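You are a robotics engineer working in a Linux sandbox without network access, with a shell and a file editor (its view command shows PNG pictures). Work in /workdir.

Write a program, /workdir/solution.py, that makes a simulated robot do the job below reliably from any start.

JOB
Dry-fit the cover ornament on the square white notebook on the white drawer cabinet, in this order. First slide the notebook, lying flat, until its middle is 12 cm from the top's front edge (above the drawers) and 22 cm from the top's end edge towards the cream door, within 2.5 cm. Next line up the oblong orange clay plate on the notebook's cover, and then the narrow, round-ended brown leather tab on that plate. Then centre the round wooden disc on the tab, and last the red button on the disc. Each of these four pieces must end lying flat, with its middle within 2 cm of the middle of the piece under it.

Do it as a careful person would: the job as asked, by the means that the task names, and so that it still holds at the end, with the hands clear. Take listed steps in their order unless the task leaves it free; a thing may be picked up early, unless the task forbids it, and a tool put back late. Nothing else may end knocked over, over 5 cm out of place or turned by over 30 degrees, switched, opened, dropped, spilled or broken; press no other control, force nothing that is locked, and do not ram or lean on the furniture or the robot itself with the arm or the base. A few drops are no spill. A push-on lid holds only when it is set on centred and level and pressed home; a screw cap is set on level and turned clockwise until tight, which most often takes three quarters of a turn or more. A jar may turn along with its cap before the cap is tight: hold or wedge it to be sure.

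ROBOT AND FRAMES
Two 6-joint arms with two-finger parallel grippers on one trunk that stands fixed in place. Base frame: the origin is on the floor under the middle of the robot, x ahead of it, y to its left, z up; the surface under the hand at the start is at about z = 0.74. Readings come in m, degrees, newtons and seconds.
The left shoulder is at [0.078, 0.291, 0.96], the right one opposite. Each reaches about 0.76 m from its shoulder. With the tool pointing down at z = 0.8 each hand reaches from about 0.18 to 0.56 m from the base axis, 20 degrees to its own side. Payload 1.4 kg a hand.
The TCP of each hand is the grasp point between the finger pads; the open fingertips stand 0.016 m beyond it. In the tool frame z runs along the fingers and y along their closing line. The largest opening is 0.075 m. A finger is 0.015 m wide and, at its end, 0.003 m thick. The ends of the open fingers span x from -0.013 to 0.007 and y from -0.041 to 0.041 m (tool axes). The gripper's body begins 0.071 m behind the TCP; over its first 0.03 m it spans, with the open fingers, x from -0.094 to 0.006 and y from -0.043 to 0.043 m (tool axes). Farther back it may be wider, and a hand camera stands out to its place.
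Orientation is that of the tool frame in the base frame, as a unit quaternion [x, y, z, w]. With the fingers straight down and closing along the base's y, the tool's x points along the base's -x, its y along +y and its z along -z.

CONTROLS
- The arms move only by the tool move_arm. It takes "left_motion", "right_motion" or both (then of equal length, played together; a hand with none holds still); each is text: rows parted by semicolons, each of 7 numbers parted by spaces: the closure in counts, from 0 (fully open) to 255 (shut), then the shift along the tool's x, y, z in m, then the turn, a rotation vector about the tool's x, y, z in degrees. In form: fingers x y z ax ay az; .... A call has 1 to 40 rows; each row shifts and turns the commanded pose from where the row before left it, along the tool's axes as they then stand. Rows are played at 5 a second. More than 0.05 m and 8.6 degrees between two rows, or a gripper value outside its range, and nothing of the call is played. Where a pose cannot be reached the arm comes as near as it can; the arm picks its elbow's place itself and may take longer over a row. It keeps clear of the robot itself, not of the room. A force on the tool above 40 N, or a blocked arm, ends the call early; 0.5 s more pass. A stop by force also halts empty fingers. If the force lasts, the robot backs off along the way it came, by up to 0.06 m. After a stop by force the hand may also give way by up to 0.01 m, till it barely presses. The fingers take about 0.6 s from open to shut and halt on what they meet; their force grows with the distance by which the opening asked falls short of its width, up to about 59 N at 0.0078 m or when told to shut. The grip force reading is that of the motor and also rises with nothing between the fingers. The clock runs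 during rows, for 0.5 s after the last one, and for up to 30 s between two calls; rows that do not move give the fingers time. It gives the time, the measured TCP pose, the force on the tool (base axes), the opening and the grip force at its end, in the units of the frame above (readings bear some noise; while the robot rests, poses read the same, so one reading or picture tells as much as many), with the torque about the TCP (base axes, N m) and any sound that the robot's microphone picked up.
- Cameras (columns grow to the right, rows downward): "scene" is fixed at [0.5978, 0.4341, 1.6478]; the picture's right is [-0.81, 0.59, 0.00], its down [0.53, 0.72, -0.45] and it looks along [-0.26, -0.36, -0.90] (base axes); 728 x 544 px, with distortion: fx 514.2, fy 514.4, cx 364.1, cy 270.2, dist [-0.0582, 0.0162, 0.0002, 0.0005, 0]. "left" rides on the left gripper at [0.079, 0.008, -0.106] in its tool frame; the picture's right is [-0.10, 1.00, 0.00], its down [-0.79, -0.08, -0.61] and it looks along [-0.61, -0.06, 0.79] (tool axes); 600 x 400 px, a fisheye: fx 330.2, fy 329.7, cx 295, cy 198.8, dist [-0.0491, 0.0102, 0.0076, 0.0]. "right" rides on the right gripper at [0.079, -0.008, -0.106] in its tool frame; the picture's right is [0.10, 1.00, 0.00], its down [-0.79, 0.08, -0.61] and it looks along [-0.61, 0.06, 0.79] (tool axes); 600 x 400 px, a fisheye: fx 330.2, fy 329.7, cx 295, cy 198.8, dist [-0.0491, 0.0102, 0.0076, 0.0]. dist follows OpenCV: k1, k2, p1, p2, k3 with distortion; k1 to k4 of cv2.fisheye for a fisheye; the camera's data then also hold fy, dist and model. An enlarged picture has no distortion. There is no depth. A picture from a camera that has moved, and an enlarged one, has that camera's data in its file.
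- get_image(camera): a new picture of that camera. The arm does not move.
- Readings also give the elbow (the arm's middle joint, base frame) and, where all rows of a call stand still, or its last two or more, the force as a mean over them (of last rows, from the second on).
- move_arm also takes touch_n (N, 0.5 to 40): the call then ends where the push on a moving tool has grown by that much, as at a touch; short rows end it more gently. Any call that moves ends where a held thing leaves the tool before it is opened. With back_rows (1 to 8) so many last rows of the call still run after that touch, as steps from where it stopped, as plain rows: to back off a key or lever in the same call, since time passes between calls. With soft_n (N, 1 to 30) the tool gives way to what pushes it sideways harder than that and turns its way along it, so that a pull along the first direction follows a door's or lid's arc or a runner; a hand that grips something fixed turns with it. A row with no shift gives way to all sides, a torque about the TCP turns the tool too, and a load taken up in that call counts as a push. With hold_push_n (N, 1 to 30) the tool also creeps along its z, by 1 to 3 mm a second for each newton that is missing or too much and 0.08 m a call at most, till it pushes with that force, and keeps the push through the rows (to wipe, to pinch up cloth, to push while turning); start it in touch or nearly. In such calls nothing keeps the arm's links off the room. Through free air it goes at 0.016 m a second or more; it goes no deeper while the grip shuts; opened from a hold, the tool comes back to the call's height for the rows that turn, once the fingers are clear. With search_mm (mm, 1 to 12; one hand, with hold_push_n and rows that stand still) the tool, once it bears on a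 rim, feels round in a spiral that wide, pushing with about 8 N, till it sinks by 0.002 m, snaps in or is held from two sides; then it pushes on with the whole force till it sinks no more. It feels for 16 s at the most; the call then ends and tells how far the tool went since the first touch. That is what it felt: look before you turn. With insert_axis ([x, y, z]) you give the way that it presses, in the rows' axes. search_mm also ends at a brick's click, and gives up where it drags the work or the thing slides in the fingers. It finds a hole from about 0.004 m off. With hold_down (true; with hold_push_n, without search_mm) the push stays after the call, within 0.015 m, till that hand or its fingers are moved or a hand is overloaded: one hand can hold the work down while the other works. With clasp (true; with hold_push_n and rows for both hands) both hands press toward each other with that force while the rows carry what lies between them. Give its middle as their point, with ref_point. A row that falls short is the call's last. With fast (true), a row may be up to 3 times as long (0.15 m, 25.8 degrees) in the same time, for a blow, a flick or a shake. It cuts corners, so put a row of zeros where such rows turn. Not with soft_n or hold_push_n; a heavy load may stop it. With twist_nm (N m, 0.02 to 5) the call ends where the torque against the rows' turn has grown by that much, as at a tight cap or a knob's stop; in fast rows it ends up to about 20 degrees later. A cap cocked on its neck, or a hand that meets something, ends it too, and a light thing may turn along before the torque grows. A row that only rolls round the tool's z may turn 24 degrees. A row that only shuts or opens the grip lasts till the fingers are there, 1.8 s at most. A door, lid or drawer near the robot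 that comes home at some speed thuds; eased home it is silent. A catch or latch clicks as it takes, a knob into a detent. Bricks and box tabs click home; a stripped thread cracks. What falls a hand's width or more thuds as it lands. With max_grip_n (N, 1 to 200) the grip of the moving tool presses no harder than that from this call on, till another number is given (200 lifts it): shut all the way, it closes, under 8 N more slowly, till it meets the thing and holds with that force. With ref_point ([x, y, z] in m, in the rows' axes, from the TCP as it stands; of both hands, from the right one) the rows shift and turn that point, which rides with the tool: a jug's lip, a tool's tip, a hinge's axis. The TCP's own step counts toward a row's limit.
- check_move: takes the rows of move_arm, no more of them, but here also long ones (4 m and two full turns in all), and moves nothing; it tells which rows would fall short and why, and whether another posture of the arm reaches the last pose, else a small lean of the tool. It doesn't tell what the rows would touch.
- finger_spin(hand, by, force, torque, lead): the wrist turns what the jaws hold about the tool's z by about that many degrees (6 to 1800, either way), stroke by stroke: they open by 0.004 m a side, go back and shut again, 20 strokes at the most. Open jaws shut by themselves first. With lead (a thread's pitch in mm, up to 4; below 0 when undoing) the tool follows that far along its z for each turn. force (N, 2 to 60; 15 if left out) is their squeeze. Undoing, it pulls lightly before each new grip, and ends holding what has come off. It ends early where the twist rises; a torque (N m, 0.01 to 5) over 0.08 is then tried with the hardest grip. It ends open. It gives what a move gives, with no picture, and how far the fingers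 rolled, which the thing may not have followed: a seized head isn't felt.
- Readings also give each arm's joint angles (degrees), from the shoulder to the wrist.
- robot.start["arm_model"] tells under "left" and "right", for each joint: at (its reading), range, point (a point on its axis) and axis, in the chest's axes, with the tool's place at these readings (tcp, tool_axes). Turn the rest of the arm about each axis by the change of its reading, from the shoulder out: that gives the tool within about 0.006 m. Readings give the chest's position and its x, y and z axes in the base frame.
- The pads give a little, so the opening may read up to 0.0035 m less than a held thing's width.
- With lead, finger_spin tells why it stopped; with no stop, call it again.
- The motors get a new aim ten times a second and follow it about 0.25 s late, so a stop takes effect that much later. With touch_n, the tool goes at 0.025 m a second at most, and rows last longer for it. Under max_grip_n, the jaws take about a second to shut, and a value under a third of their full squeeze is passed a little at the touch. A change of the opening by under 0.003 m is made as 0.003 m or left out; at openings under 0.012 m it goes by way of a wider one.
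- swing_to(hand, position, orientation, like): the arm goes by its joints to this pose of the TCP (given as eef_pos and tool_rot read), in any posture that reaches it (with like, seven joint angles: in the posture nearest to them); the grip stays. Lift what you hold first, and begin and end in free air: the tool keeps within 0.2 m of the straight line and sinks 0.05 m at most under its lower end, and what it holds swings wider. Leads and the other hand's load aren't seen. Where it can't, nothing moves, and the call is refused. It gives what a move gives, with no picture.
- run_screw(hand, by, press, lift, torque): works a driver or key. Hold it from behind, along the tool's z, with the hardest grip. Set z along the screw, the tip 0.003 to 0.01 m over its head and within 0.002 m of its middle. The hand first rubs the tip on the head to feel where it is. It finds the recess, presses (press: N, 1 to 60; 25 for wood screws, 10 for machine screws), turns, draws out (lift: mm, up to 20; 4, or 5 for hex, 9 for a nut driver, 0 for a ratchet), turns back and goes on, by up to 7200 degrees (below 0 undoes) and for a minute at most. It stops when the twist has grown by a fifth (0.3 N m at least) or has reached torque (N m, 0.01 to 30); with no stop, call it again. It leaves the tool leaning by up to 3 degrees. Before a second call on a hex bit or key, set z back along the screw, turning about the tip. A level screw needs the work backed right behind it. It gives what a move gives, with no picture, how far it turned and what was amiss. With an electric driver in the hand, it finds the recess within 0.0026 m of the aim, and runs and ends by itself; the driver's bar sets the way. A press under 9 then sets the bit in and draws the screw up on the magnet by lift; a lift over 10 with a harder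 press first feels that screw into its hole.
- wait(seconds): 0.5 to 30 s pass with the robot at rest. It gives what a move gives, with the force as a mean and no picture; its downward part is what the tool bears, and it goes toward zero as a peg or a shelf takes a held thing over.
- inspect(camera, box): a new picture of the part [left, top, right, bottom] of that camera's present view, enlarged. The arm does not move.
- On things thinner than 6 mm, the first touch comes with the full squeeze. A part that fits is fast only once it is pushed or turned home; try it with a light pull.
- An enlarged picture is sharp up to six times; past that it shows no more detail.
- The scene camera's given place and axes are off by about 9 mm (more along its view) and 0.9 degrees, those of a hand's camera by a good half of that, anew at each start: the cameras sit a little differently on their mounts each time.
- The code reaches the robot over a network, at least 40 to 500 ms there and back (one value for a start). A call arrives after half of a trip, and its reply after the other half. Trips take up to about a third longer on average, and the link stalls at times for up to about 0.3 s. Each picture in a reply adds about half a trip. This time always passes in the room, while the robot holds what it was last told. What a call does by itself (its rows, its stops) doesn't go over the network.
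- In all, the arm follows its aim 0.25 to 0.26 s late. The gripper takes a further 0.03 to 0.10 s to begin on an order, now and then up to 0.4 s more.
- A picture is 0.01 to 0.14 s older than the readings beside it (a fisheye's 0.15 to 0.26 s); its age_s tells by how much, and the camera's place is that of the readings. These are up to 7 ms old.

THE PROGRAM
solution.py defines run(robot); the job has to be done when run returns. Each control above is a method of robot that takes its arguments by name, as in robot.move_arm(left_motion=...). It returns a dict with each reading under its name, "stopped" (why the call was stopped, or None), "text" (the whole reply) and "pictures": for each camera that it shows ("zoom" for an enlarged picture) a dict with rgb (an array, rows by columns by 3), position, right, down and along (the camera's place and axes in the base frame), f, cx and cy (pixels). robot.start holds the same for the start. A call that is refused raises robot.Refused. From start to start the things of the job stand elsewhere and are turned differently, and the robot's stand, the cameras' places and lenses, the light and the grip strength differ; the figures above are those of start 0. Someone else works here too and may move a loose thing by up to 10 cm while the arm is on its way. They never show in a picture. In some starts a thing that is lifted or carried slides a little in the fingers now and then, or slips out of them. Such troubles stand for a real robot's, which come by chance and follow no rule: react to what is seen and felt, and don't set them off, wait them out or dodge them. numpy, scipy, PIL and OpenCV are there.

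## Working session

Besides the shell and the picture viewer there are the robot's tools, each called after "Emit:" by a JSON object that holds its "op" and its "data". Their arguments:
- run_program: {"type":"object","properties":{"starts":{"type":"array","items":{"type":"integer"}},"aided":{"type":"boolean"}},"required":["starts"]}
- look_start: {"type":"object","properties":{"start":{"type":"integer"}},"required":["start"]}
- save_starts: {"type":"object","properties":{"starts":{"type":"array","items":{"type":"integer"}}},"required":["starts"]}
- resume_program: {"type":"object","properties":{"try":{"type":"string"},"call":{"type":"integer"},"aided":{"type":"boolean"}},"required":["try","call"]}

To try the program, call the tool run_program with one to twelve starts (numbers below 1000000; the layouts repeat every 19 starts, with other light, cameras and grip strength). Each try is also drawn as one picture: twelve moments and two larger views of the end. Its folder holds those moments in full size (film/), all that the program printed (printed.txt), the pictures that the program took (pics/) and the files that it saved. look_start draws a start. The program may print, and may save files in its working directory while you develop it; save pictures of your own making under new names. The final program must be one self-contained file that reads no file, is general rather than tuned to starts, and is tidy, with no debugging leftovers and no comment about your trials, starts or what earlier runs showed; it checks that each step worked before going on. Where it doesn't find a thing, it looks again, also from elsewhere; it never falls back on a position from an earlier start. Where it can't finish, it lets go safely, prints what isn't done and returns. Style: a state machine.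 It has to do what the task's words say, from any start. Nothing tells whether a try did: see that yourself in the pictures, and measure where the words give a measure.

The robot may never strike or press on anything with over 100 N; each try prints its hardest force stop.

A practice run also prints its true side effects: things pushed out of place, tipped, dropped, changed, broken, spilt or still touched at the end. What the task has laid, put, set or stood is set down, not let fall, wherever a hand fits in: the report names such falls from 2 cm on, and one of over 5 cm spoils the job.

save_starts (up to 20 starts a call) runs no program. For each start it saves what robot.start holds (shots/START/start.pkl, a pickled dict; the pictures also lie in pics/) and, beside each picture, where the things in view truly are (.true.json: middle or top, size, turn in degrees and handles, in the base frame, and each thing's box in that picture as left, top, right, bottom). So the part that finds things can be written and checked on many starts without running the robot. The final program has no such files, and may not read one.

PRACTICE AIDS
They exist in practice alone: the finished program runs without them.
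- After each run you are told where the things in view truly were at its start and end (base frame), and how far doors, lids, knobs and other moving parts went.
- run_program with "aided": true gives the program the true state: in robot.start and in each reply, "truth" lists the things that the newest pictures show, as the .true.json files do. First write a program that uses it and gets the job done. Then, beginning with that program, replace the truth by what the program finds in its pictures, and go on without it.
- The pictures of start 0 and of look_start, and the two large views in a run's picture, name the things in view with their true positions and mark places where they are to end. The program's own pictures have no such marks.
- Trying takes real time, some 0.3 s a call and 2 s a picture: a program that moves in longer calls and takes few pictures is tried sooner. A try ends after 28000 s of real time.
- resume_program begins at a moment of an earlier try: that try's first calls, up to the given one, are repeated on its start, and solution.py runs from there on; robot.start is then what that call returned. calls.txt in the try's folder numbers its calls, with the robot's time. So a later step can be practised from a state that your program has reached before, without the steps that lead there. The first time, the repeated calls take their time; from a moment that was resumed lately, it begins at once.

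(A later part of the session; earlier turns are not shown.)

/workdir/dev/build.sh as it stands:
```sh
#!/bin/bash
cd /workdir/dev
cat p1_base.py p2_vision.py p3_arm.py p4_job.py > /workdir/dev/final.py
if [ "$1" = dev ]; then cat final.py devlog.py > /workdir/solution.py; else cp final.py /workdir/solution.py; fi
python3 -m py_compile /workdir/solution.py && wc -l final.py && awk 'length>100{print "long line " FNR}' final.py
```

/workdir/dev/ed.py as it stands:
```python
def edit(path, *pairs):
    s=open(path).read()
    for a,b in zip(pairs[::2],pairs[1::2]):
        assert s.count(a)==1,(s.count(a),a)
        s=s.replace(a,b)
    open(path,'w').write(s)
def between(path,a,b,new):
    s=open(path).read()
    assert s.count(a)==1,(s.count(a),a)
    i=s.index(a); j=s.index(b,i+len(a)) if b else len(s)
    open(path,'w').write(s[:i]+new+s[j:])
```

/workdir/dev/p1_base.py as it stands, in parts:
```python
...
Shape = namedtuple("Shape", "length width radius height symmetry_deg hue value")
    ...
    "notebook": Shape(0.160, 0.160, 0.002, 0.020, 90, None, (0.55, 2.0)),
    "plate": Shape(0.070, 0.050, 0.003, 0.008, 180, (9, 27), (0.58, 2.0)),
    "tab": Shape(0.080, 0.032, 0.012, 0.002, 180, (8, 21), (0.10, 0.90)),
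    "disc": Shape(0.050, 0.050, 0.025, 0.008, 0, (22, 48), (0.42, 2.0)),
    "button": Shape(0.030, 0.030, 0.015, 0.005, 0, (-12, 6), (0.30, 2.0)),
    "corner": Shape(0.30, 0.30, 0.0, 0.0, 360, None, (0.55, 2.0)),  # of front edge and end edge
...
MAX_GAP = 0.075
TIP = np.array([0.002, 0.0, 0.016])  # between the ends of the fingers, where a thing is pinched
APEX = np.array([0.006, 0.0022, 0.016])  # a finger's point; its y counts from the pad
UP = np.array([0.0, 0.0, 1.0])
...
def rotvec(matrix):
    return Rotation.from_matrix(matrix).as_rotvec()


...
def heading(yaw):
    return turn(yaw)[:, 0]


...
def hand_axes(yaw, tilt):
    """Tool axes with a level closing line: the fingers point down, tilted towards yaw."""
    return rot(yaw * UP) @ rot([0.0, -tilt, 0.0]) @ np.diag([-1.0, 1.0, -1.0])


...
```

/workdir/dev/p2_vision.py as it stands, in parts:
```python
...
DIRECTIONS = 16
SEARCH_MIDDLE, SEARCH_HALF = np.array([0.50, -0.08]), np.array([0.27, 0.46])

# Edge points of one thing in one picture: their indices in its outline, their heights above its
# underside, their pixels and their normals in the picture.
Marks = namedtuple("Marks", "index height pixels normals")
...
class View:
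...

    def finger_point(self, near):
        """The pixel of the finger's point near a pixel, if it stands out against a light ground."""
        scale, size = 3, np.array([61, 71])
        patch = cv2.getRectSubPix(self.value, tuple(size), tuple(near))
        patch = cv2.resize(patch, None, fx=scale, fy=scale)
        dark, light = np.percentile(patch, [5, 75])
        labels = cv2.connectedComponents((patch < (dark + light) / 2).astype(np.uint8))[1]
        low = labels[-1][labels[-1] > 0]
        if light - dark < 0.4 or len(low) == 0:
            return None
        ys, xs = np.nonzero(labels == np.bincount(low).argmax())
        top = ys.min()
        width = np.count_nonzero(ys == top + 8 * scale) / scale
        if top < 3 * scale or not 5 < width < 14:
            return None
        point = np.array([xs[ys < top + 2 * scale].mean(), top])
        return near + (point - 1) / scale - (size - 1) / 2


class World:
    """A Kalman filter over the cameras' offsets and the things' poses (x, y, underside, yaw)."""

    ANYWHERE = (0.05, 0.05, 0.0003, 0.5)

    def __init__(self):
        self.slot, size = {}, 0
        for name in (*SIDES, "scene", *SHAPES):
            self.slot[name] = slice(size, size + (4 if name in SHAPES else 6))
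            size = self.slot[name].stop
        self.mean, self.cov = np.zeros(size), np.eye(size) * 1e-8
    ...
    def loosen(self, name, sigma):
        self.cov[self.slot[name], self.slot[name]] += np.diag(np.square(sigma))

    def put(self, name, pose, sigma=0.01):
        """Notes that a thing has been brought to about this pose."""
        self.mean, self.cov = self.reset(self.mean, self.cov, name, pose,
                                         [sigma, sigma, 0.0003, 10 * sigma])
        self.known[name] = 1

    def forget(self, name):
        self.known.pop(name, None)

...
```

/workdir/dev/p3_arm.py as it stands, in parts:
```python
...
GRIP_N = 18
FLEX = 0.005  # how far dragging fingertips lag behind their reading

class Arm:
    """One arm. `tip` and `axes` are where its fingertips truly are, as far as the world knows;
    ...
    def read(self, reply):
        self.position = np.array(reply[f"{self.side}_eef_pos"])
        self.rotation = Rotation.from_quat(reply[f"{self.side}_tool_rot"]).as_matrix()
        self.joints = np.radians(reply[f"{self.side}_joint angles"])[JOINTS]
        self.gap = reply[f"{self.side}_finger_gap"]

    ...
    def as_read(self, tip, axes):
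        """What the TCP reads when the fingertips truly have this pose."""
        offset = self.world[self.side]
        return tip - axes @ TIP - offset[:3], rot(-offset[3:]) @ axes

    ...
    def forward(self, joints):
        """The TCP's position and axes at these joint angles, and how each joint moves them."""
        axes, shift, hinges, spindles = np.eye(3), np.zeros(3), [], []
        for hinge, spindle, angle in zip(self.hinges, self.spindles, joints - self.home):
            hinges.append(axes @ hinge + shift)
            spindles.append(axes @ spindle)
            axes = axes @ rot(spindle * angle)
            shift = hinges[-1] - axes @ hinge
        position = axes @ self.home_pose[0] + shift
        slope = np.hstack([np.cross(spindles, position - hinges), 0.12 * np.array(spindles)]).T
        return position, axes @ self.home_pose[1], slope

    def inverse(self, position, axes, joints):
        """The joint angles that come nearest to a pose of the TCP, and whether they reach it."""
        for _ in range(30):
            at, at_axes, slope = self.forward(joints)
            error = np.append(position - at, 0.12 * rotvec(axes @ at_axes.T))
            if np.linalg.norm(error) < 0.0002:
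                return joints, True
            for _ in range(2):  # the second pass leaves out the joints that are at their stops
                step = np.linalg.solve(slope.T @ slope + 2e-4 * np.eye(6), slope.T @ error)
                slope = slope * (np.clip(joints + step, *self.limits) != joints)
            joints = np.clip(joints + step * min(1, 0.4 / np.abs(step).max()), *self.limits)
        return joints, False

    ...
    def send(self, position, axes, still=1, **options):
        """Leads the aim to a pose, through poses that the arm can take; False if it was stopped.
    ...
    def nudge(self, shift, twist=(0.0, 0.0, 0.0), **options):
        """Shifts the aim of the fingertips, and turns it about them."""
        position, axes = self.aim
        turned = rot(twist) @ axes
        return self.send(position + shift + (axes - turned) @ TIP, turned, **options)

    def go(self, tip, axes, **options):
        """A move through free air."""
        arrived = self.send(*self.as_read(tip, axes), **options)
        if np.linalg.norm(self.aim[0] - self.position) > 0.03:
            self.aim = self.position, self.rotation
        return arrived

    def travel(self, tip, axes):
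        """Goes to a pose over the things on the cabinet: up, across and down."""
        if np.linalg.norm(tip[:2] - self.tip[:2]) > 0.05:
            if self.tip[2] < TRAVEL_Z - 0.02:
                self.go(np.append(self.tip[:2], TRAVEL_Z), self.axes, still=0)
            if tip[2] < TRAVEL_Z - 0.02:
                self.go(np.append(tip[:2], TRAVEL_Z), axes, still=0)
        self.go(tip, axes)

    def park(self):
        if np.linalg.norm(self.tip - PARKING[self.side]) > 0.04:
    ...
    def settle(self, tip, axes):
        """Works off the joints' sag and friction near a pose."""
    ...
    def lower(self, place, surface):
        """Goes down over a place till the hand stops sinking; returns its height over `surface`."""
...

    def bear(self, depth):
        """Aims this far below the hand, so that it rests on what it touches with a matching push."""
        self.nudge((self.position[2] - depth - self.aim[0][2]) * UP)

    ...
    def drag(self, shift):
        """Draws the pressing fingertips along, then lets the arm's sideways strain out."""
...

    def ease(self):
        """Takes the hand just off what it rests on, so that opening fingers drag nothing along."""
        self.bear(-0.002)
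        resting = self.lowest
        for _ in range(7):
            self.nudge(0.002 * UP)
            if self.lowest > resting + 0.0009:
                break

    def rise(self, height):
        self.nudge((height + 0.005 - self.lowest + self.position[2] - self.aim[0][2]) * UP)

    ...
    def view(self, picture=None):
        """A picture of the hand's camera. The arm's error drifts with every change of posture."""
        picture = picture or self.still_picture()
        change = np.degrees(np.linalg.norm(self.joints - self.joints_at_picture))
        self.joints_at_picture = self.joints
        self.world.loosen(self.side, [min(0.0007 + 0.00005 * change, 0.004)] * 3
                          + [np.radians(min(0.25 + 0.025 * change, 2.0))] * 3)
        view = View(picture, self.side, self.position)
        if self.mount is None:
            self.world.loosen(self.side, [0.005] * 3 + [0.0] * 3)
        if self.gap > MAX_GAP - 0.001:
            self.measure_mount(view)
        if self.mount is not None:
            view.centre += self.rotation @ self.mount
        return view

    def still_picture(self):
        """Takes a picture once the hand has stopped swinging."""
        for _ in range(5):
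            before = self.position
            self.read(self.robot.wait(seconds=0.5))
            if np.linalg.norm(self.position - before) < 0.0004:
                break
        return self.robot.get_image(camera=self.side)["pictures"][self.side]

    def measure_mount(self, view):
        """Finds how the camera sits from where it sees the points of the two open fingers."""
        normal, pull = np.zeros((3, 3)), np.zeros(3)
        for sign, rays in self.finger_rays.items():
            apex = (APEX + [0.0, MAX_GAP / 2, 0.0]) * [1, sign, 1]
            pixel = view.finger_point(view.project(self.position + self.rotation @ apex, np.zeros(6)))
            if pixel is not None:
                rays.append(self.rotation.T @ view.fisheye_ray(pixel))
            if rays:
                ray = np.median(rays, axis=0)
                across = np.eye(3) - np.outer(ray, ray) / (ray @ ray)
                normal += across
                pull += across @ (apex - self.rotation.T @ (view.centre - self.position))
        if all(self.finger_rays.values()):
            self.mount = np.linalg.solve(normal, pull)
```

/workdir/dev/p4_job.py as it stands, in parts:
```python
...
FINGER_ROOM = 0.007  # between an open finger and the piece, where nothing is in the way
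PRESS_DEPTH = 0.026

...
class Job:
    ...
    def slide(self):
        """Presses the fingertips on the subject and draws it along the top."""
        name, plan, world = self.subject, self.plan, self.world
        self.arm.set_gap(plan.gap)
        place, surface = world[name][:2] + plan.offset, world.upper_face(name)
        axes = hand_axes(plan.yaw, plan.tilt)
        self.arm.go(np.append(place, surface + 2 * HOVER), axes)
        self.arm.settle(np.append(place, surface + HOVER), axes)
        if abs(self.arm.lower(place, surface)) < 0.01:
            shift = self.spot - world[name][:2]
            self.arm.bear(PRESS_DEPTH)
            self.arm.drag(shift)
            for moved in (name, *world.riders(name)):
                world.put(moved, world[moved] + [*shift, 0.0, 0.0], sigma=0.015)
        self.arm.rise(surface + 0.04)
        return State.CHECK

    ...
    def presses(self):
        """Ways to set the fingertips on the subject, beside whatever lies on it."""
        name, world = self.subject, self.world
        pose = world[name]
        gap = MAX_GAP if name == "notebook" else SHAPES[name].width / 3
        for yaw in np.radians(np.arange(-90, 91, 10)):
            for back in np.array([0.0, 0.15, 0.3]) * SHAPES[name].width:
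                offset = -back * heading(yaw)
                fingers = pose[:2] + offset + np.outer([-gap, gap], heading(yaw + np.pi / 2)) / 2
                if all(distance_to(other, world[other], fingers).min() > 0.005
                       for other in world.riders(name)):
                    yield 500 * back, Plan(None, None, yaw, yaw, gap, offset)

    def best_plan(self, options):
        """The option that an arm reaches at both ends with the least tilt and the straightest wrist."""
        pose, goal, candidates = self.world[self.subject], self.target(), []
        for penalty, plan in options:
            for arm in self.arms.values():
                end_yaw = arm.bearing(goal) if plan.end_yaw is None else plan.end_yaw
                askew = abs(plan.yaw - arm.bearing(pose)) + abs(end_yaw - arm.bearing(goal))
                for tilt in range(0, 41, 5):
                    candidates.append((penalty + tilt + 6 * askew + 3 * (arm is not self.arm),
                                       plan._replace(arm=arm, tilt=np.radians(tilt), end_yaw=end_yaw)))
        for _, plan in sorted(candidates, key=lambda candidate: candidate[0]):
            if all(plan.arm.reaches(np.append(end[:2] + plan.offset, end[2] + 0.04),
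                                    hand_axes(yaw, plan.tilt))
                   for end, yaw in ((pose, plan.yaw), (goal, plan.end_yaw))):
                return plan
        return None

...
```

```bash
cd /workdir/dev; cat > /tmp/e.py <<'EOF'
import sys; sys.path.insert(0,'/workdir/dev')
from ed import *
edit('p1_base.py',
'"plate": Shape(0.070, 0.050, 0.003,','"plate": Shape(0.0686, 0.0486, 0.003,',
'"disc": Shape(0.050, 0.050, 0.025,','"disc": Shape(0.0506, 0.0506, 0.0253,',
'"button": Shape(0.030, 0.030, 0.015,','"button": Shape(0.0294, 0.0294, 0.0147,',
'TIP = np.array([0.002,','TIP = np.array([0.003,')
between('p2_vision.py','    def finger_point(self, near):','\n\nclass World:','''    def finger_point(self, near):
        """The pixel of the finger's point near a pixel, if it stands out against a light ground."""
        scale, size, middle = 3, np.array([61, 91]), near + [0, 10]
        patch = cv2.getRectSubPix(self.value, tuple(size), tuple(middle))
        patch = cv2.resize(patch, None, fx=scale, fy=scale)
        dark, light = np.percentile(patch, [5, 75])
        labels = cv2.connectedComponents((patch < (dark + light) / 2).astype(np.uint8))[1]
        low = labels[-1][labels[-1] > 0]
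        if light - dark < 0.4 or len(low) == 0:
            return None
        ys, xs = np.nonzero(labels == np.bincount(low).argmax())
        top = ys.min()
        tapers = all(least < np.count_nonzero(ys == top + depth * scale) / scale < most
                     for depth, least, most in FINGER_WIDTHS)
        if top < 3 * scale or not tapers:
            return None
        point = np.array([xs[ys < top + 2 * scale].mean(), top])
        return middle + (point - 1) / scale - (size - 1) / 2
''')
edit('p2_vision.py',
'''np.array([0.27, 0.46])
''','''np.array([0.27, 0.46])
# In a hand camera's pixels: how far below a finger's point, and its least and most width there.
FINGER_WIDTHS = ((2, 5.0, 10.0), (8, 10.0, 16.5), (16, 16.0, 25.0))
''',
'''    def forget(self, name):''','''    def shift(self, name, shift, sigma):
        """Notes that a thing has been slid by about this much."""
        self.mean[self.slot[name]][:2] += shift
        self.loosen(name, [sigma, sigma, 0.0, 10 * sigma])

    def forget(self, name):''')
edit('p3_arm.py',
'''        if np.linalg.norm(self.aim[0] - self.position) > 0.03:
            self.aim = self.position, self.rotation
        return arrived
''','''        if np.linalg.norm(self.aim[0] - self.position) > 0.03:
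            self.rest()
        if np.linalg.norm(self.aim[0] - self.position) > 0.03:
            self.aim = self.position, self.rotation
        return arrived

    def rest(self):
        """Waits till the hand has stopped swinging."""
        for _ in range(5):
            before = self.position
            self.read(self.robot.wait(seconds=0.5))
            if np.linalg.norm(self.position - before) < 0.0004:
                break
''',
'''        picture = picture or self.still_picture()
''','''        if picture is None:
            self.rest()
            picture = self.robot.get_image(camera=self.side)["pictures"][self.side]
''',
'FLEX = 0.005','FLEX = 0.012')
between('p3_arm.py','    def still_picture(self):','    def measure_mount','')
edit('p4_job.py',
'PRESS_DEPTH = 0.026','PRESS_DEPTH = 0.05',
'world.put(moved, world[moved] + [*shift, 0.0, 0.0], sigma=0.015)','world.shift(moved, shift, sigma=0.01 + 0.15 * np.linalg.norm(shift))',
'''                for tilt in range(0, 41, 5):
                    candidates.append((penalty + tilt + 6 * askew + 3 * (arm is not self.arm),
                                       plan._replace(arm=arm, tilt=np.radians(tilt), end_yaw=end_yaw)))
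''','''                cost = penalty + 6 * askew + 8 * abs(end_yaw - plan.yaw) + 3 * (arm is not self.arm)
                for tilt in range(0, 36, 5):
                    chosen = plan._replace(arm=arm, tilt=np.radians(tilt), end_yaw=end_yaw)
                    candidates.append((cost + tilt, chosen))
''',
'yield 500 * back,','yield 150 * back,')
EOF
python3 /tmp/e.py && ./build.sh dev; python3 fstat.py; grep -h "STATE slide" ../runs/010*/dev.txt
```

```text
1322 final.py
long line 305
long line 318
long line 494
long line 731
long line 797
long line 963
long line 1064
long line 1080
long line 1156
long line 1167
long line 1194
long line 1279
7_start0 l  8/8 w[ 7.3  9.  12.7 20.  25.5] sd[0.1 0.1] 6/8 w[ 7.3  9.7 13.  20.3 26. ] sd[0.1 0.1]
7_start0 r  7/10 w[ 6.7  8.3 12.  18.3 24. ] sd[0.  0.1] 8/10 w[ 6.8  9.  13.  20.7 26.3] sd[0.2 0.1]
7_start1 l  10/10 w[ 7.3  9.5 13.5 21.7 28. ] sd[0.2 0.2] 10/10 w[ 7.3  9.  12.2 18.  23.7] sd[0.2 0.1]
7_start1 r  9/10 w[ 8.   9.7 13.3 20.3 27.3] sd[0.1 0.2] 7/10 w[ 7.7  9.7 13.7 22.  28.7] sd[0.  0.1]
7_start2 l  10/10 w[ 7.3  9.3 13.3 21.3 28. ] sd[0.2 0.3] 8/9 w[ 7.3  9.3 12.7 19.8 25.8] sd[0.3 0.2]
7_start2 r  0/10 w[nan nan nan nan nan] sd[nan nan] 10/10 w[ 7.8  9.8 14.  22.3 29.3] sd[0.2 0.2]
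7_start3 l  4/4 w[ 7.7 10.  13.7 21.3 28. ] sd[0.1 0.1] 4/4 w[ 7.8  9.7 13.5 20.5 26.7] sd[0.1 0.1]
7_start3 r  3/5 w[ 7.7 10.  13.3 20.3 25. ] sd[0.  0.2] 5/5 w[ 7.7  9.7 13.7 21.3 28.3] sd[0.1 0.1]
9_start1 l  10/10 w[ 7.3  9.7 13.7 21.7 28. ] sd[0.2 0.1] 10/10 w[ 7.   9.  12.  17.8 23.7] sd[0.1 0.1]
9_start1 r  7/8 w[ 8.  10.  13.3 20.  27. ] sd[0.1 0.2] 8/8 w[ 7.8 10.  14.  22.  28.7] sd[0.  0.1]
0_start3 l  8/10 w[ 7.7 10.  14.  21.3 28. ] sd[0.2 0.2] 8/10 w[ 7.5  9.7 13.7 20.  26.3] sd[0.1 0.1]
0_start3 r  7/10 w[ 8.  10.  13.3 20.  25.7] sd[0.1 0.2] 10/10 w[ 7.7  9.7 13.7 21.7 28.3] sd[0.2 0.1]
0_start4 l  9/10 w[ 7.7 10.  14.  22.  27.7] sd[0.1 0.2] 9/10 w[ 7.3  9.7 12.7 18.7 24.7] sd[0.1 0.2]
0_start4 r  7/8 w[ 7.3  9.7 13.  20.  26.3] sd[0.1 0.3] 8/8 w[ 7.3  9.3 13.7 21.7 28. ] sd[0.1 0.1]
0_start5 l  10/10 w[ 7.7  9.7 13.7 22.2 28.2] sd[0.2 0.1] 10/10 w[ 7.7  9.3 12.8 19.7 26.3] sd[0.1 0.2]
0_start5 r  8/10 w[ 8.7 10.7 14.3 22.  26. ] sd[0.1 0.1] 9/10 w[ 8.  10.  14.3 22.3 30.3] sd[0.2 0.3]
0_start6 l  10/10 w[ 7.7 10.  14.3 22.7 28.5] sd[0.1 0.1] 9/9 w[ 7.7 10.  13.7 20.7 27.3] sd[0.2 0.2]
0_start6 r  1/1 w[ 7.   9.  12.  18.3 23.7] sd[0. 0.] 1/1 w[ 7.3  9.  13.  20.  25.7] sd[0. 0.]
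0_start7 l  10/10 w[ 7.7 10.  13.7 21.7 28. ] sd[0.4 0.1] 9/10 w[ 7.7  9.3 12.7 19.7 26. ] sd[0.2 0.2]
0_start7 r  6/7 w[ 7.   8.7 11.3 17.7 22.7] sd[0.2 0.2] 7/7 w[ 7.   9.3 13.  21.  26.7] sd[0.1 0.1]
0_start8 l  10/10 w[ 7.3  9.3 13.2 20.8 27. ] sd[0.2 0.3] 10/10 w[ 7.3  9.  12.  19.  24.7] sd[0.1 0.1]
0_start8 r  9/9 w[ 7.7  9.7 13.  20.  26.3] sd[0.2 0.1] 8/10 w[ 7.7 10.  14.3 22.7 29.2] sd[0.1 0.1]
STATE slide notebook spot [414.8  65.5] left tilt 5 yaw -30->-30 gap 75 off [-0.  0.]
STATE slide notebook spot [415.2  66.4] left tilt 0 yaw -30->-30 gap 75 off [-0.  0.]
STATE slide notebook spot [412.5  65. ] left tilt 0 yaw -30->-30 gap 75 off [-0.  0.]
STATE slide notebook spot [410.1  64.1] left tilt 0 yaw -30->-30 gap 75 off [-0.  0.]
STATE slide notebook spot [415.7  58.6] left tilt 5 yaw -30->-30 gap 75 off [-0.  0.]
STATE slide notebook spot [411.8  55.9] left tilt 0 yaw -30->-30 gap 75 off [-0.  0.]
STATE slide notebook spot [407.4  56.1] left tilt 5 yaw -30->-30 gap 75 off [-0.  0.]
STATE slide notebook spot [400.4  51.2] left tilt 0 yaw -30->-30 gap 75 off [-0.  0.]
STATE slide notebook spot [398.3  49.4] left tilt 0 yaw -40->-40 gap 75 off [-0.  0.]
STATE slide notebook spot [461.5  13.3] left tilt 20 yaw -30->-30 gap 75 off [-0.  0.]
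STATE slide notebook spot [461.9  12.2] left tilt 15 yaw -30->-30 gap 75 off [-0.  0.]
STATE slide notebook spot [456.3   9.2] left tilt 10 yaw -30->-30 gap 75 off [-0.  0.]
STATE slide notebook spot [452.6   6.8] left tilt 10 yaw -40->-40 gap 75 off [-0.  0.]
STATE slide notebook spot [449.5   4.9] left tilt 10 yaw -40->-40 gap 75 off [-0.  0.]
STATE slide notebook spot [447.    3.5] left tilt 10 yaw -40->-40 gap 75 off [-0.  0.]
STATE slide notebook spot [444.8   2.4] left tilt 5 yaw -60->-60 gap 75 off [-0.  0.]
STATE slide notebook spot [443.1   1.3] left tilt 5 yaw -40->-40 gap 75 off [-0.  0.]
STATE slide notebook spot [441.7   0.4] left tilt 5 yaw -40->-40 gap 75 off [-0.  0.]
STATE slide notebook spot [419.7   9.6] left tilt 5 yaw -30->-30 gap 75 off [-0.  0.]
STATE slide notebook spot [415.3   6. ] left tilt 0 yaw -40->-40 gap 75 off [-0.  0.]
STATE slide notebook spot [438.4  78.7] left tilt 10 yaw -30->-30 gap 75 off [-0.  0.]
STATE slide notebook spot [409.8   9.7] left tilt 0 yaw -30->-30 gap 75 off [-0.  0.]
STATE slide notebook spot [408.8   8.7] left tilt 0 yaw -40->-40 gap 75 off [-0.  0.]
numpy/_core/fromnumeric.py:3860: RuntimeWarning: Mean of empty slice.
  return _methods._mean(a, axis=axis, dtype=dtype,
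numpy/_core/_methods.py:136: RuntimeWarning: invalid value encountered in divide
  ret = um.true_divide(
numpy/_core/_methods.py:222: RuntimeWarning: Degrees of freedom <= 0 for slice
  ret = _var(a, axis=axis, dtype=dtype, out=out, ddof=ddof,
numpy/_core/_methods.py:180: RuntimeWarning: invalid value encountered in divide
  arrmean = um.true_divide(arrmean, div, out=arrmean,
numpy/_core/_methods.py:211: RuntimeWarning: invalid value encountered in divide
  ret = um.true_divide(
```

```bash
cd /workdir/dev; cat > t_drag.py <<'EOF'

np.set_printoptions(precision=1, suppress=True, linewidth=200)
FLEX=0.0
class P:
    def __init__(s,r): s._r=r; s.start=r.start
    def __getattr__(s,n):
        def g(**k): s.last=getattr(s._r,n)(**k); return s.last
        return g
def run(robot):
    robot=P(robot); w=World()
    Arm.view=lambda s,p=None: None
    robot.start['pictures']=dict(left=None)
    a=Arm(robot,w,'left')
    def nb():
        t=[t for t in robot._r.get_image(camera='left')['truth'] if t['name']=='notebook']
        t=t or [t for t in robot._r.get_image(camera='scene')['truth'] if t['name']=='notebook']
        return np.array(t[0]['centre'][:2])
    f=open('t.txt','w')
    A,B=np.array([.42,.03]),np.array([.48,.07])
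    for k,(depth,tilt) in enumerate(((.05,0),(.05,0),(.05,-8),(.05,-8),(.05,8),(.05,8),(.03,-8),(.03,-8),(.03,0),(.03,0),(.05,-15),(.05,-15))):
        n0=nb(); ax=hand_axes(np.radians(-30),np.radians(tilt)); pl=n0-.03*heading(-.5)
        d=(A,B)[k%2]-n0
        a.go(np.append(pl,.80),ax); a.settle(np.append(pl,.78),ax); a.lower(pl,.76); t0=a.tip; a.bear(depth); tb=a.tip
        F0=robot.last['left_contact_force']
        a.drag(d); t1=a.tip; a.rise(.81)
        print('depth',depth,'tilt',tilt,'F0',F0[2],'want',d*1000,'bear',(tb-t0)[:2]*1000,'finger',(t1-t0)[:2]*1000,'notebook',(nb()-n0)*1000,file=f,flush=True)
EOF
cat p1_base.py p2_vision.py p3_arm.py t_drag.py > ../solution.py
```

```text
(no output)
```

Emit:
{"op": "resume_program", "data": {"try": "010_start6", "call": 168, "aided": true}}

```text
start 6: the program ran to its end; ended at 700 s after 232 calls; force stops 0; side effects: none; picture: runs/013_start6/film.png
truly, at the start (base frame, m): notebook middle [0.58, 0.09, 0.75], turned 180.0 degrees; side cabinet top top [0.562, -0.15, 0.74], turned -90.0 degrees; polymer clay slab middle [0.448, -0.111, 0.744], turned 180.0 degrees; stiff leather tab middle [0.498, -0.218, 0.741], turned 180.0 degrees; wooden magnet blank middle [0.597, -0.18, 0.744], turned -102.0 degrees; coat button middle [0.377, 0.142, 0.742], turned 159.0 degrees; typewriter z key middle [0.439, -0.323, 0.766], slid to -0.0 (shut 0.0, open 0.003); typewriter a key middle [0.458, -0.317, 0.772], slid to -0.0 (shut 0.0, open 0.003); typewriter q key middle [0.473, -0.317, 0.778], slid to -0.0 (shut 0.0, open 0.003); typewriter s key middle [0.453, -0.329, 0.772], slid to -0.0 (shut 0.0, open 0.003); typewriter x key middle [0.435, -0.335, 0.766], slid to -0.0 (shut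 0.0, open 0.003); typewriter w key middle [0.469, -0.328, 0.778], slid to -0.0 (shut 0.0, open 0.003); typewriter d key middle [0.448, -0.341, 0.772], slid to -0.0 (shut 0.0, open 0.003); typewriter c key middle [0.43, -0.347, 0.766], slid to -0.0 (shut 0.0, open 0.003); typewriter e key middle [0.464, -0.34, 0.778], slid to -0.0 (shut 0.0, open 0.003); typewriter space bar middle [0.413, -0.354, 0.762], slid to -0.0 (shut 0.0, open 0.003)
truly, at the end (base frame, m): notebook middle [0.47, 0.06, 0.75], turned 167.0 degrees; polymer clay slab middle [0.448, -0.111, 0.744], turned 180.0 degrees; stiff leather tab middle [0.498, -0.218, 0.741], turned 180.0 degrees; wooden magnet blank middle [0.597, -0.18, 0.744], turned -102.0 degrees; coat button middle [0.375, 0.147, 0.742], turned 160.0 degrees; washi drawer middle [0.506, 0.032, 0.61], slid to 0.0 (shut 0.0, open 0.3); typewriter space bar middle [0.413, -0.354, 0.762], slid to -0.0 (shut 0.0, open 0.003); typewriter b key middle [0.42, -0.371, 0.766], slid to -0.0 (shut 0.0, open 0.003); typewriter n key middle [0.415, -0.383, 0.766], slid to -0.0 (shut 0.0, open 0.003); typewriter v key middle [0.425, -0.359, 0.766], slid to -0.0 (shut 0.0, open 0.003); typewriter m key middle [0.411, -0.395, 0.766], slid to -0.0 (shut 0.0, open 0.003); typewriter c key middle [0.43, -0.347, 0.766], slid to -0.0 (shut 0.0, open 0.003); typewriter x key middle [0.435, -0.335, 0.766], slid to -0.0 (shut 0.0, open 0.003); typewriter h key middle [0.434, -0.376, 0.772], slid to -0.0 (shut 0.0, open 0.003); typewriter j key middle [0.429, -0.388, 0.772], slid to -0.0 (shut 0.0, open 0.003); typewriter g key middle [0.438, -0.365, 0.772], slid to -0.0 (shut 0.0, open 0.003)
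truly, parts that move: typewriter z key slides from 0 (shut) to 3 (open) mm: -0 at the start, -0 to -0 on the way, -0 at the end; typewriter a key slides from 0 (shut) to 3 (open) mm: -0 at the start, -0 to -0 on the way, -0 at the end; typewriter q key slides from 0 (shut) to 3 (open) mm: -0 at the start, -0 to -0 on the way, -0 at the end; typewriter s key slides from 0 (shut) to 3 (open) mm: -0 at the start, -0 to -0 on the way, -0 at the end; typewriter x key slides from 0 (shut) to 3 (open) mm: -0 at the start, -0 to -0 on the way, -0 at the end; typewriter w key slides from 0 (shut) to 3 (open) mm: -0 at the start, -0 to -0 on the way, -0 at the end; typewriter d key slides from 0 (shut) to 3 (open) mm: -0 at the start, -0 to -0 on the way, -0 at the end; typewriter c key slides from 0 (shut) to 3 (open) mm: -0 at the start, -0 to -0 on the way, -0 at the end
```

```bash
cd /workdir/runs; cat $(ls -d 013*)/t.txt
```

```text
depth 0.05 tilt 0 F0 17.4 want [-70.   6.] bear [-0.2  0.5] finger [-29.5  -5.3] notebook [-18.  -2.]
depth 0.05 tilt 0 F0 17.2 want [ 8. 48.] bear [-0.5 -0.3] finger [18.1 51.1] notebook [11. 39.]
depth 0.05 tilt -8 F0 15.8 want [-63. -31.] bear [-0.6 -0.1] finger [-44.8 -38.3] notebook [-37. -33.]
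depth 0.05 tilt -8 F0 15.9 want [34. 42.] bear [-0.5 -0.2] finger [34.4 37.6] notebook [23. 27.]
depth 0.05 tilt 8 F0 20.5 want [-49. -25.] bear [0.1 0.3] finger [-35.4 -37.5] notebook [-22. -27.]
depth 0.05 tilt 8 F0 20.1 want [33. 42.] bear [0.8 0.7] finger [47.4 34. ] notebook [36. 28.]
depth 0.03 tilt -8 F0 11.1 want [-63. -26.] bear [0.1 1.3] finger [-56.  -30.8] notebook [-38. -19.]
depth 0.03 tilt -8 F0 10.8 want [35. 33.] bear [-0.4  0. ] finger [34.2 30.1] notebook [13. 12.]
depth 0.03 tilt 0 F0 11.2 want [-38. -19.] bear [-0.3 -0.3] finger [-29.9 -26.5] notebook [-19. -13.]
depth 0.03 tilt 0 F0 11.8 want [41. 34.] bear [-0.3 -0.3] finger [41.2 28.4] notebook [24. 13.]
depth 0.05 tilt -15 F0 16.5 want [-43. -19.] bear [0.3 0.9] finger [-30.4 -22.7] notebook [-23. -18.]
depth 0.05 tilt -15 F0 16.1 want [40. 39.] bear [-0.5  0.1] finger [40.8 35.3] notebook [30. 29.]
```

```bash
cd /workdir/runs; grep -E "drag|bear<slide" 010_start5/dev.txt | head -24; cat ../dev/kin.py | head -40; head -c 1500 013_start6/calls.txt
```

```text
     mv 41 l nudge<bear<slide tip [521.6 134.7 760.6] lag [ 3.4 -1.  24.8] [-0.7 -0.4  0.6] gap 74.9 F [5.6, -2.6, 7.6]
     mv 42 l nudge<drag<slide tip [513.  125.  764.9] lag [33.6  8.9 29.1] [ 0.  -6.4  1.3] gap 74.5 F [7.4, 2.6, 8.3]
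     mv 43 l nudge<drag<slide tip [487.9 106.2 765.8] lag [42.4  1.1 29.9] [-1.3 -8.4  1.5] gap 74.7 F [6.8, 1.1, 7.1]
     mv 44 l nudge<drag<slide tip [462.5  86.3 765.5] lag [40.3 -1.1 29.7] [-1.7 -7.8  1.5] gap 74.7 F [5.3, 1.4, 8.7]
     mv 45 l nudge<drag<slide tip [439.3  67.9 765.3] lag [40.2 -2.4 29.5] [-2.1 -7.6  1.4] gap 74.5 F [6.9, 1.4, 10.2]
     mv 46 l nudge<drag<slide tip [414.6  51.3 765.4] lag [42.4 -6.8 29.6] [-2.8 -8.   1.6] gap 74.5 F [6.2, 0.5, 9.8]
     mv 47 l nudge<drag<slide tip [406.9  50.6 765.7] lag [ 48.5 -15.9  29.8] [-4.5 -9.5  1.8] gap 74.7 F [5.8, 0.8, 8.0]
     mv 48 l nudge<drag<slide tip [411.6  50.7 761.8] lag [ 4.4  0.4 26. ] [-0.4 -1.2  0.1] gap 74.9 F [-3.9, 3.8, 9.5]
     mv 69 l nudge<bear<slide tip [448.7  80.4 758.1] lag [ 2.2 -1.  24.7] [-0.8 -0.2  0.3] gap 75.1 F [-0.1, 0.6, 9.1]
     mv 70 l nudge<drag<slide tip [438.9  69.6 762. ] lag [31.6  5.1 28.7] [-0.9 -5.7  1.2] gap 74.5 F [7.3, 0.8, 9.3]
     mv 71 l nudge<drag<slide tip [412.8  54.4 762.5] lag [41.  -4.1 29.2] [-2.5 -7.5  1.5] gap 74.5 F [7.1, 0.6, 10.4]
     mv 72 l nudge<drag<slide tip [393.7  46.3 762.7] lag [41.5 -8.3 29.5] [-3.2 -7.8  1.5] gap 74.5 F [7.0, 0.3, 9.9]
     mv 73 l nudge<drag<slide tip [398.1  46.9 759.1] lag [ 4.1  0.8 25.8] [-0.4 -0.9  0.2] gap 74.9 F [-4.6, 4.2, 8.9]
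     mv 94 l nudge<bear<slide tip [417.   60.6 760.1] lag [ 2.3 -1.  25.3] [-0.7 -0.7  0.2] gap 74.9 F [-1.3, 1.1, 8.2]
     mv 95 l nudge<drag<slide tip [409.8  52.7 763.6] lag [30.6  6.3 28.9] [-0.6 -5.5  0.7] gap 74.5 F [6.4, 1.7, 9.3]
     mv 96 l nudge<drag<slide tip [389.4  44.2 764.7] lag [40.2 -9.3 30. ] [-3.1 -7.8  1. ] gap 74.5 F [6.3, -0.1, 10.7]
     mv 97 l nudge<drag<slide tip [393.1  45.2 759.9] lag [ 3.4  1.2 25.1] [-0.4 -1.   0.3] gap 74.9 F [-4.2, 3.9, 8.5]
import numpy as np
from scipy.spatial.transform import Rotation as Rot
def rot(v): return Rot.from_rotvec(v).as_matrix()
class Kin:
    def __init__(s,start,side):
        m=start['arm_model'][side]; keep=[0,1,3,4,5,6]
        s.at=np.radians(np.array(m['at'])[keep]); s.rng=np.radians(np.array(m['range'])[keep])
        C=np.array(start['chest axes']).T; c=np.array(start['chest position'])
        s.pt=np.array(m['point'])[keep]@C.T+c; ax=np.array(m['axis'])[keep]@C.T; s.ax=ax/np.linalg.norm(ax,axis=1)[:,None]
        s.p0=C@np.array(m['tcp'])+c; s.R0=Rot.from_matrix(C@np.array(m['tool_axes']).T).as_matrix()
    def fk(s,q):
        R=np.eye(3);t=np.zeros(3);P=[];A=[]
        for i in range(6):
            P.append(R@s.pt[i]+t);A.append(R@s.ax[i])
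            r=rot(s.ax[i]*(q[i]-s.at[i])); t=t+R@(s.pt[i]-r@s.pt[i]); R=R@r
        return R@s.p0+t,R@s.R0,np.array(P),np.array(A)
    def ik(s,p,R,q=None):
        q=s.at.copy() if q is None else q.copy()
        for it in range(60):
            pp,RR,P,A=s.fk(q); e=np.r_[p-pp,0.3*Rot.from_matrix(R@RR.T).as_rotvec()]
            if np.linalg.norm(e)<1e-4: break
            J=np.vstack([np.cross(A,pp-P).T,0.3*A.T])
            d=np.linalg.solve(J.T@J+1e-4*np.eye(6),J.T@e); d*=min(1,0.4/np.abs(d).max())
            q=np.clip(q+d,s.rng[:,0],s.rng[:,1])
        return q,np.linalg.norm(e)
DOWN=np.diag([-1.,1,-1])
def tool(yaw,tilt,roll=0):
    return rot([0,0,np.radians(yaw)])@rot([np.radians(roll),0,0])@rot([0,-np.radians(tilt),0])@DOWN
1 3.4 s move_arm
2 5.8 s move_arm
3 7.0 s wait
4 7.1 s get_image
5 12.8 s move_arm
6 18.7 s move_arm
7 19.9 s wait
8 20.0 s get_image
9 28.0 s move_arm
10 29.1 s wait
11 29.2 s get_image
12 33.4 s move_arm
13 34.5 s wait
14 34.7 s get_image
15 38.7 s move_arm
16 39.9 s wait
17 40.0 s get_image
18 44.6 s move_arm
19 45.8 s wait
20 45.9 s get_image
21 50.2 s move_arm
22 51.3 s wait
23 51.4 s get_image
24 56.1 s move_arm
25 57.2 s wait
26 57.4 s get_image
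27 65.5 s move_arm
28 67.8 s move_arm
29 68.9 s wait
30 69.1 s get_image
31 72.9 s move_arm
32 74.5 s move_arm
33 76.0 s move_arm
34 77.3 s move_arm
35 78.5 s move_arm
36 79.8 s move_arm
37 81.0 s move_arm
38 82.3 s move_arm
39 83.5 s move_arm
40 85.2 s move_arm
41 87.6 s move_arm
42 89.9 s move_arm
43 91.9 s move_arm
44 94.0 s move_arm
45 96.0 s move_arm
46 97.7 s move_arm
47 100.0 s move_arm
48 102.8 s move_arm
49 108.1 s move_arm
50 109.3 s wait
51 109.4 s get_image
52 116.4 s move_arm
53 117.5 s wait
54 117.7 s get_image
55 120.7 s move_arm
56 122.7 s move_arm
57 123.9 s wait
58 124.0 s get_image
59 127.5 s move_arm
60 129.2 s move_arm
61 130.6 s move_arm
62 131.9 s move_arm
63 133.1 s move_arm
64 134.4 s move_arm
65 135.6 s move_arm
66 136.9 s move_arm
67 138.1 s move_arm
68 139.4 s move_arm
69 140.6 s move_arm
70 142.3 s move_arm
71 144.8 s move_arm
72 147.0 s move_arm
73 149.1 s move_arm
74 150.9 s move_arm
75 153.4 s move_arm
76 156.2 s move_arm
77 161.6 s move_arm
78 162.7 s wait
79 162.8 s get_image
80 169.6 s move_ar
```

```bash
cd /workdir/dev; cat > /tmp/e.py <<'EOF'
import sys; sys.path.insert(0,'/workdir/dev')
from ed import *
between('p3_arm.py','    def bear(self, depth):','    def ease(self):','''    def press(self, tip, axes, force):
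        """Aims so that the fingertips, when at this pose, bear on a thing with this force."""
        position, rotation = self.as_read(tip, axes)
        at, at_axes, slope = self.forward(self.joints)
        torques = slope.T @ np.append(force, np.cross(axes @ TIP, force) / LEVER)
        bent, bent_axes, _ = self.forward(self.joints + torques / STIFFNESS)
        return self.send(position + bent - at, bent_axes @ at_axes.T @ rotation)

    def drag(self, shift, push):
        """Presses the fingertips down and draws them along, with a pull that grows as they lag."""
        start, axes = self.tip, self.axes
        way = np.append(shift, 0.0) / np.linalg.norm(shift)
        length, force = np.linalg.norm(shift) + FLEX * push, push * (0.25 * way - UP)
        self.press(start, axes, -push * UP)
        for _ in range(20):
            done = (self.tip - start) @ way
            ahead = start + min(done + 0.02, length) * way
            if (done > length - 0.003 or np.linalg.norm(force[:2]) > push + 6
                    or not self.press(ahead, axes, force)):
                break
            lag = (ahead - self.tip)[:2]
            force[:2] += 100 * lag + 0.4 * np.sign(lag @ way[:2]) * way[:2]
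        self.press(self.tip - FLEX * push / 2 * way, axes, -push * UP)
        self.press(self.tip, axes, np.zeros(3))

''')
edit('p3_arm.py',
'''        self.bear(-0.002)
''','''        self.nudge((self.position[2] + 0.002 - self.aim[0][2]) * UP)
''',
'FLEX = 0.012  # how far dragging fingertips lag behind their reading',
'''STIFFNESS = np.array([90, 90, 90, 10, 10, 10])  # of the joints, in N m per radian
FLEX = 0.0006  # how far dragging fingertips lag behind their reading, per newton of their push
LEVER = 0.12  # weighs the hand's turns against its shifts''',
'0.12 * np.array(spindles)','LEVER * np.array(spindles)',
'0.12 * rotvec(axes @ at_axes.T)','LEVER * rotvec(axes @ at_axes.T)')
edit('p4_job.py',
'PRESS_DEPTH = 0.05\n','',
'''            self.arm.bear(PRESS_DEPTH)
            self.arm.drag(shift)
''','''            push = min(16 + 1.5 * self.tries[name], 26) if name == "notebook" else 8
            self.arm.drag(shift, push)
''')
edit('t_drag.py',
"FLEX=0.0\n","",
"((.05,0),(.05,0),(.05,-8),(.05,-8),(.05,8),(.05,8),(.03,-8),(.03,-8),(.03,0),(.03,0),(.05,-15),(.05,-15))","((17,0),(17,10),(17,10),(17,20),(17,20),(22,10),(22,10),(13,0),(13,0))",
"A,B=np.array([.42,.03]),np.array([.48,.07])","A,B=np.array([.42,.03]),np.array([.53,.09])",
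"t0=a.tip; a.bear(depth); tb=a.tip\n        F0=robot.last['left_contact_force']\n        a.drag(d);","t0=a.tip; tb=t0; F0=[0,0,0]\n        a.drag(d,depth);",
"def run(robot):","""_pr=Arm.press
def _p2(s,tip,axes,force):
    r=_pr(s,tip,axes,force); print('    f',force,'err',(s.tip-tip)*1000,np.degrees(rotvec(s.axes@axes.T)),'tip',s.tip*1000,'F',s.robot.last['left_contact_force'],file=_f,flush=True); return r
Arm.press=_p2
_f=open('t.txt','w')
def run(robot):""",
"f=open('t.txt','w')\n    A","f=_f\n    A")
EOF
python3 /tmp/e.py && ./build.sh dev >/dev/null; cat p1_base.py p2_vision.py p3_arm.py t_drag.py > ../solution.py
```

```text
(no output)
```

Emit:
{"op": "resume_program", "data": {"try": "010_start6", "call": 168, "aided": true}}

```text
start 6: the program ran to its end; ended at 683 s after 217 calls; force stops 0; side effects: none; picture: runs/014_start6/film.png
truly, at the start (base frame, m): notebook middle [0.58, 0.09, 0.75], turned 180.0 degrees; side cabinet top top [0.562, -0.15, 0.74], turned -90.0 degrees; polymer clay slab middle [0.448, -0.111, 0.744], turned 180.0 degrees; stiff leather tab middle [0.498, -0.218, 0.741], turned 180.0 degrees; wooden magnet blank middle [0.597, -0.18, 0.744], turned -102.0 degrees; coat button middle [0.377, 0.142, 0.742], turned 159.0 degrees; typewriter z key middle [0.439, -0.323, 0.766], slid to -0.0 (shut 0.0, open 0.003); typewriter a key middle [0.458, -0.317, 0.772], slid to -0.0 (shut 0.0, open 0.003); typewriter q key middle [0.473, -0.317, 0.778], slid to -0.0 (shut 0.0, open 0.003); typewriter s key middle [0.453, -0.329, 0.772], slid to -0.0 (shut 0.0, open 0.003); typewriter x key middle [0.435, -0.335, 0.766], slid to -0.0 (shut 0.0, open 0.003); typewriter w key middle [0.469, -0.328, 0.778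], slid to -0.0 (shut 0.0, open 0.003); typewriter d key middle [0.448, -0.341, 0.772], slid to -0.0 (shut 0.0, open 0.003); typewriter c key middle [0.43, -0.347, 0.766], slid to -0.0 (shut 0.0, open 0.003); typewriter e key middle [0.464, -0.34, 0.778], slid to -0.0 (shut 0.0, open 0.003); typewriter space bar middle [0.413, -0.354, 0.762], slid to -0.0 (shut 0.0, open 0.003)
truly, at the end (base frame, m): notebook middle [0.442, 0.045, 0.75], turned -175.0 degrees; side cabinet top top [0.562, -0.15, 0.74], turned -90.0 degrees; polymer clay slab middle [0.448, -0.111, 0.744], turned 180.0 degrees; stiff leather tab middle [0.498, -0.218, 0.741], turned 180.0 degrees; wooden magnet blank middle [0.597, -0.18, 0.744], turned -102.0 degrees; coat button middle [0.378, 0.144, 0.742], turned 162.0 degrees; typewriter space bar middle [0.413, -0.354, 0.762], slid to -0.0 (shut 0.0, open 0.003); typewriter b key middle [0.42, -0.371, 0.766], slid to -0.0 (shut 0.0, open 0.003); typewriter n key middle [0.415, -0.383, 0.766], slid to -0.0 (shut 0.0, open 0.003); typewriter v key middle [0.425, -0.359, 0.766], slid to -0.0 (shut 0.0, open 0.003); typewriter m key middle [0.411, -0.395, 0.766], slid to -0.0 (shut 0.0, open 0.003); typewriter c key middle [0.43, -0.347, 0.766], slid to -0.0 (shut 0.0, open 0.003); typewriter x key middle [0.435, -0.335, 0.766], slid to -0.0 (shut 0.0, open 0.003); typewriter h key middle [0.434, -0.376, 0.772], slid to -0.0 (shut 0.0, open 0.003); typewriter j key middle [0.429, -0.388, 0.772], slid to -0.0 (shut 0.0, open 0.003); typewriter g key middle [0.438, -0.365, 0.772], slid to -0.0 (shut 0.0, open 0.003)
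truly, parts that move: typewriter z key slides from 0 (shut) to 3 (open) mm: -0 at the start, -0 to -0 on the way, -0 at the end; typewriter a key slides from 0 (shut) to 3 (open) mm: -0 at the start, -0 to -0 on the way, -0 at the end; typewriter q key slides from 0 (shut) to 3 (open) mm: -0 at the start, -0 to -0 on the way, -0 at the end; typewriter s key slides from 0 (shut) to 3 (open) mm: -0 at the start, -0 to -0 on the way, -0 at the end; typewriter x key slides from 0 (shut) to 3 (open) mm: -0 at the start, -0 to -0 on the way, -0 at the end; typewriter w key slides from 0 (shut) to 3 (open) mm: -0 at the start, -0 to -0 on the way, -0 at the end; typewriter d key slides from 0 (shut) to 3 (open) mm: -0 at the start, -0 to -0 on the way, -0 at the end; typewriter c key slides from 0 (shut) to 3 (open) mm: -0 at the start, -0 to -0 on the way, -0 at the end
```

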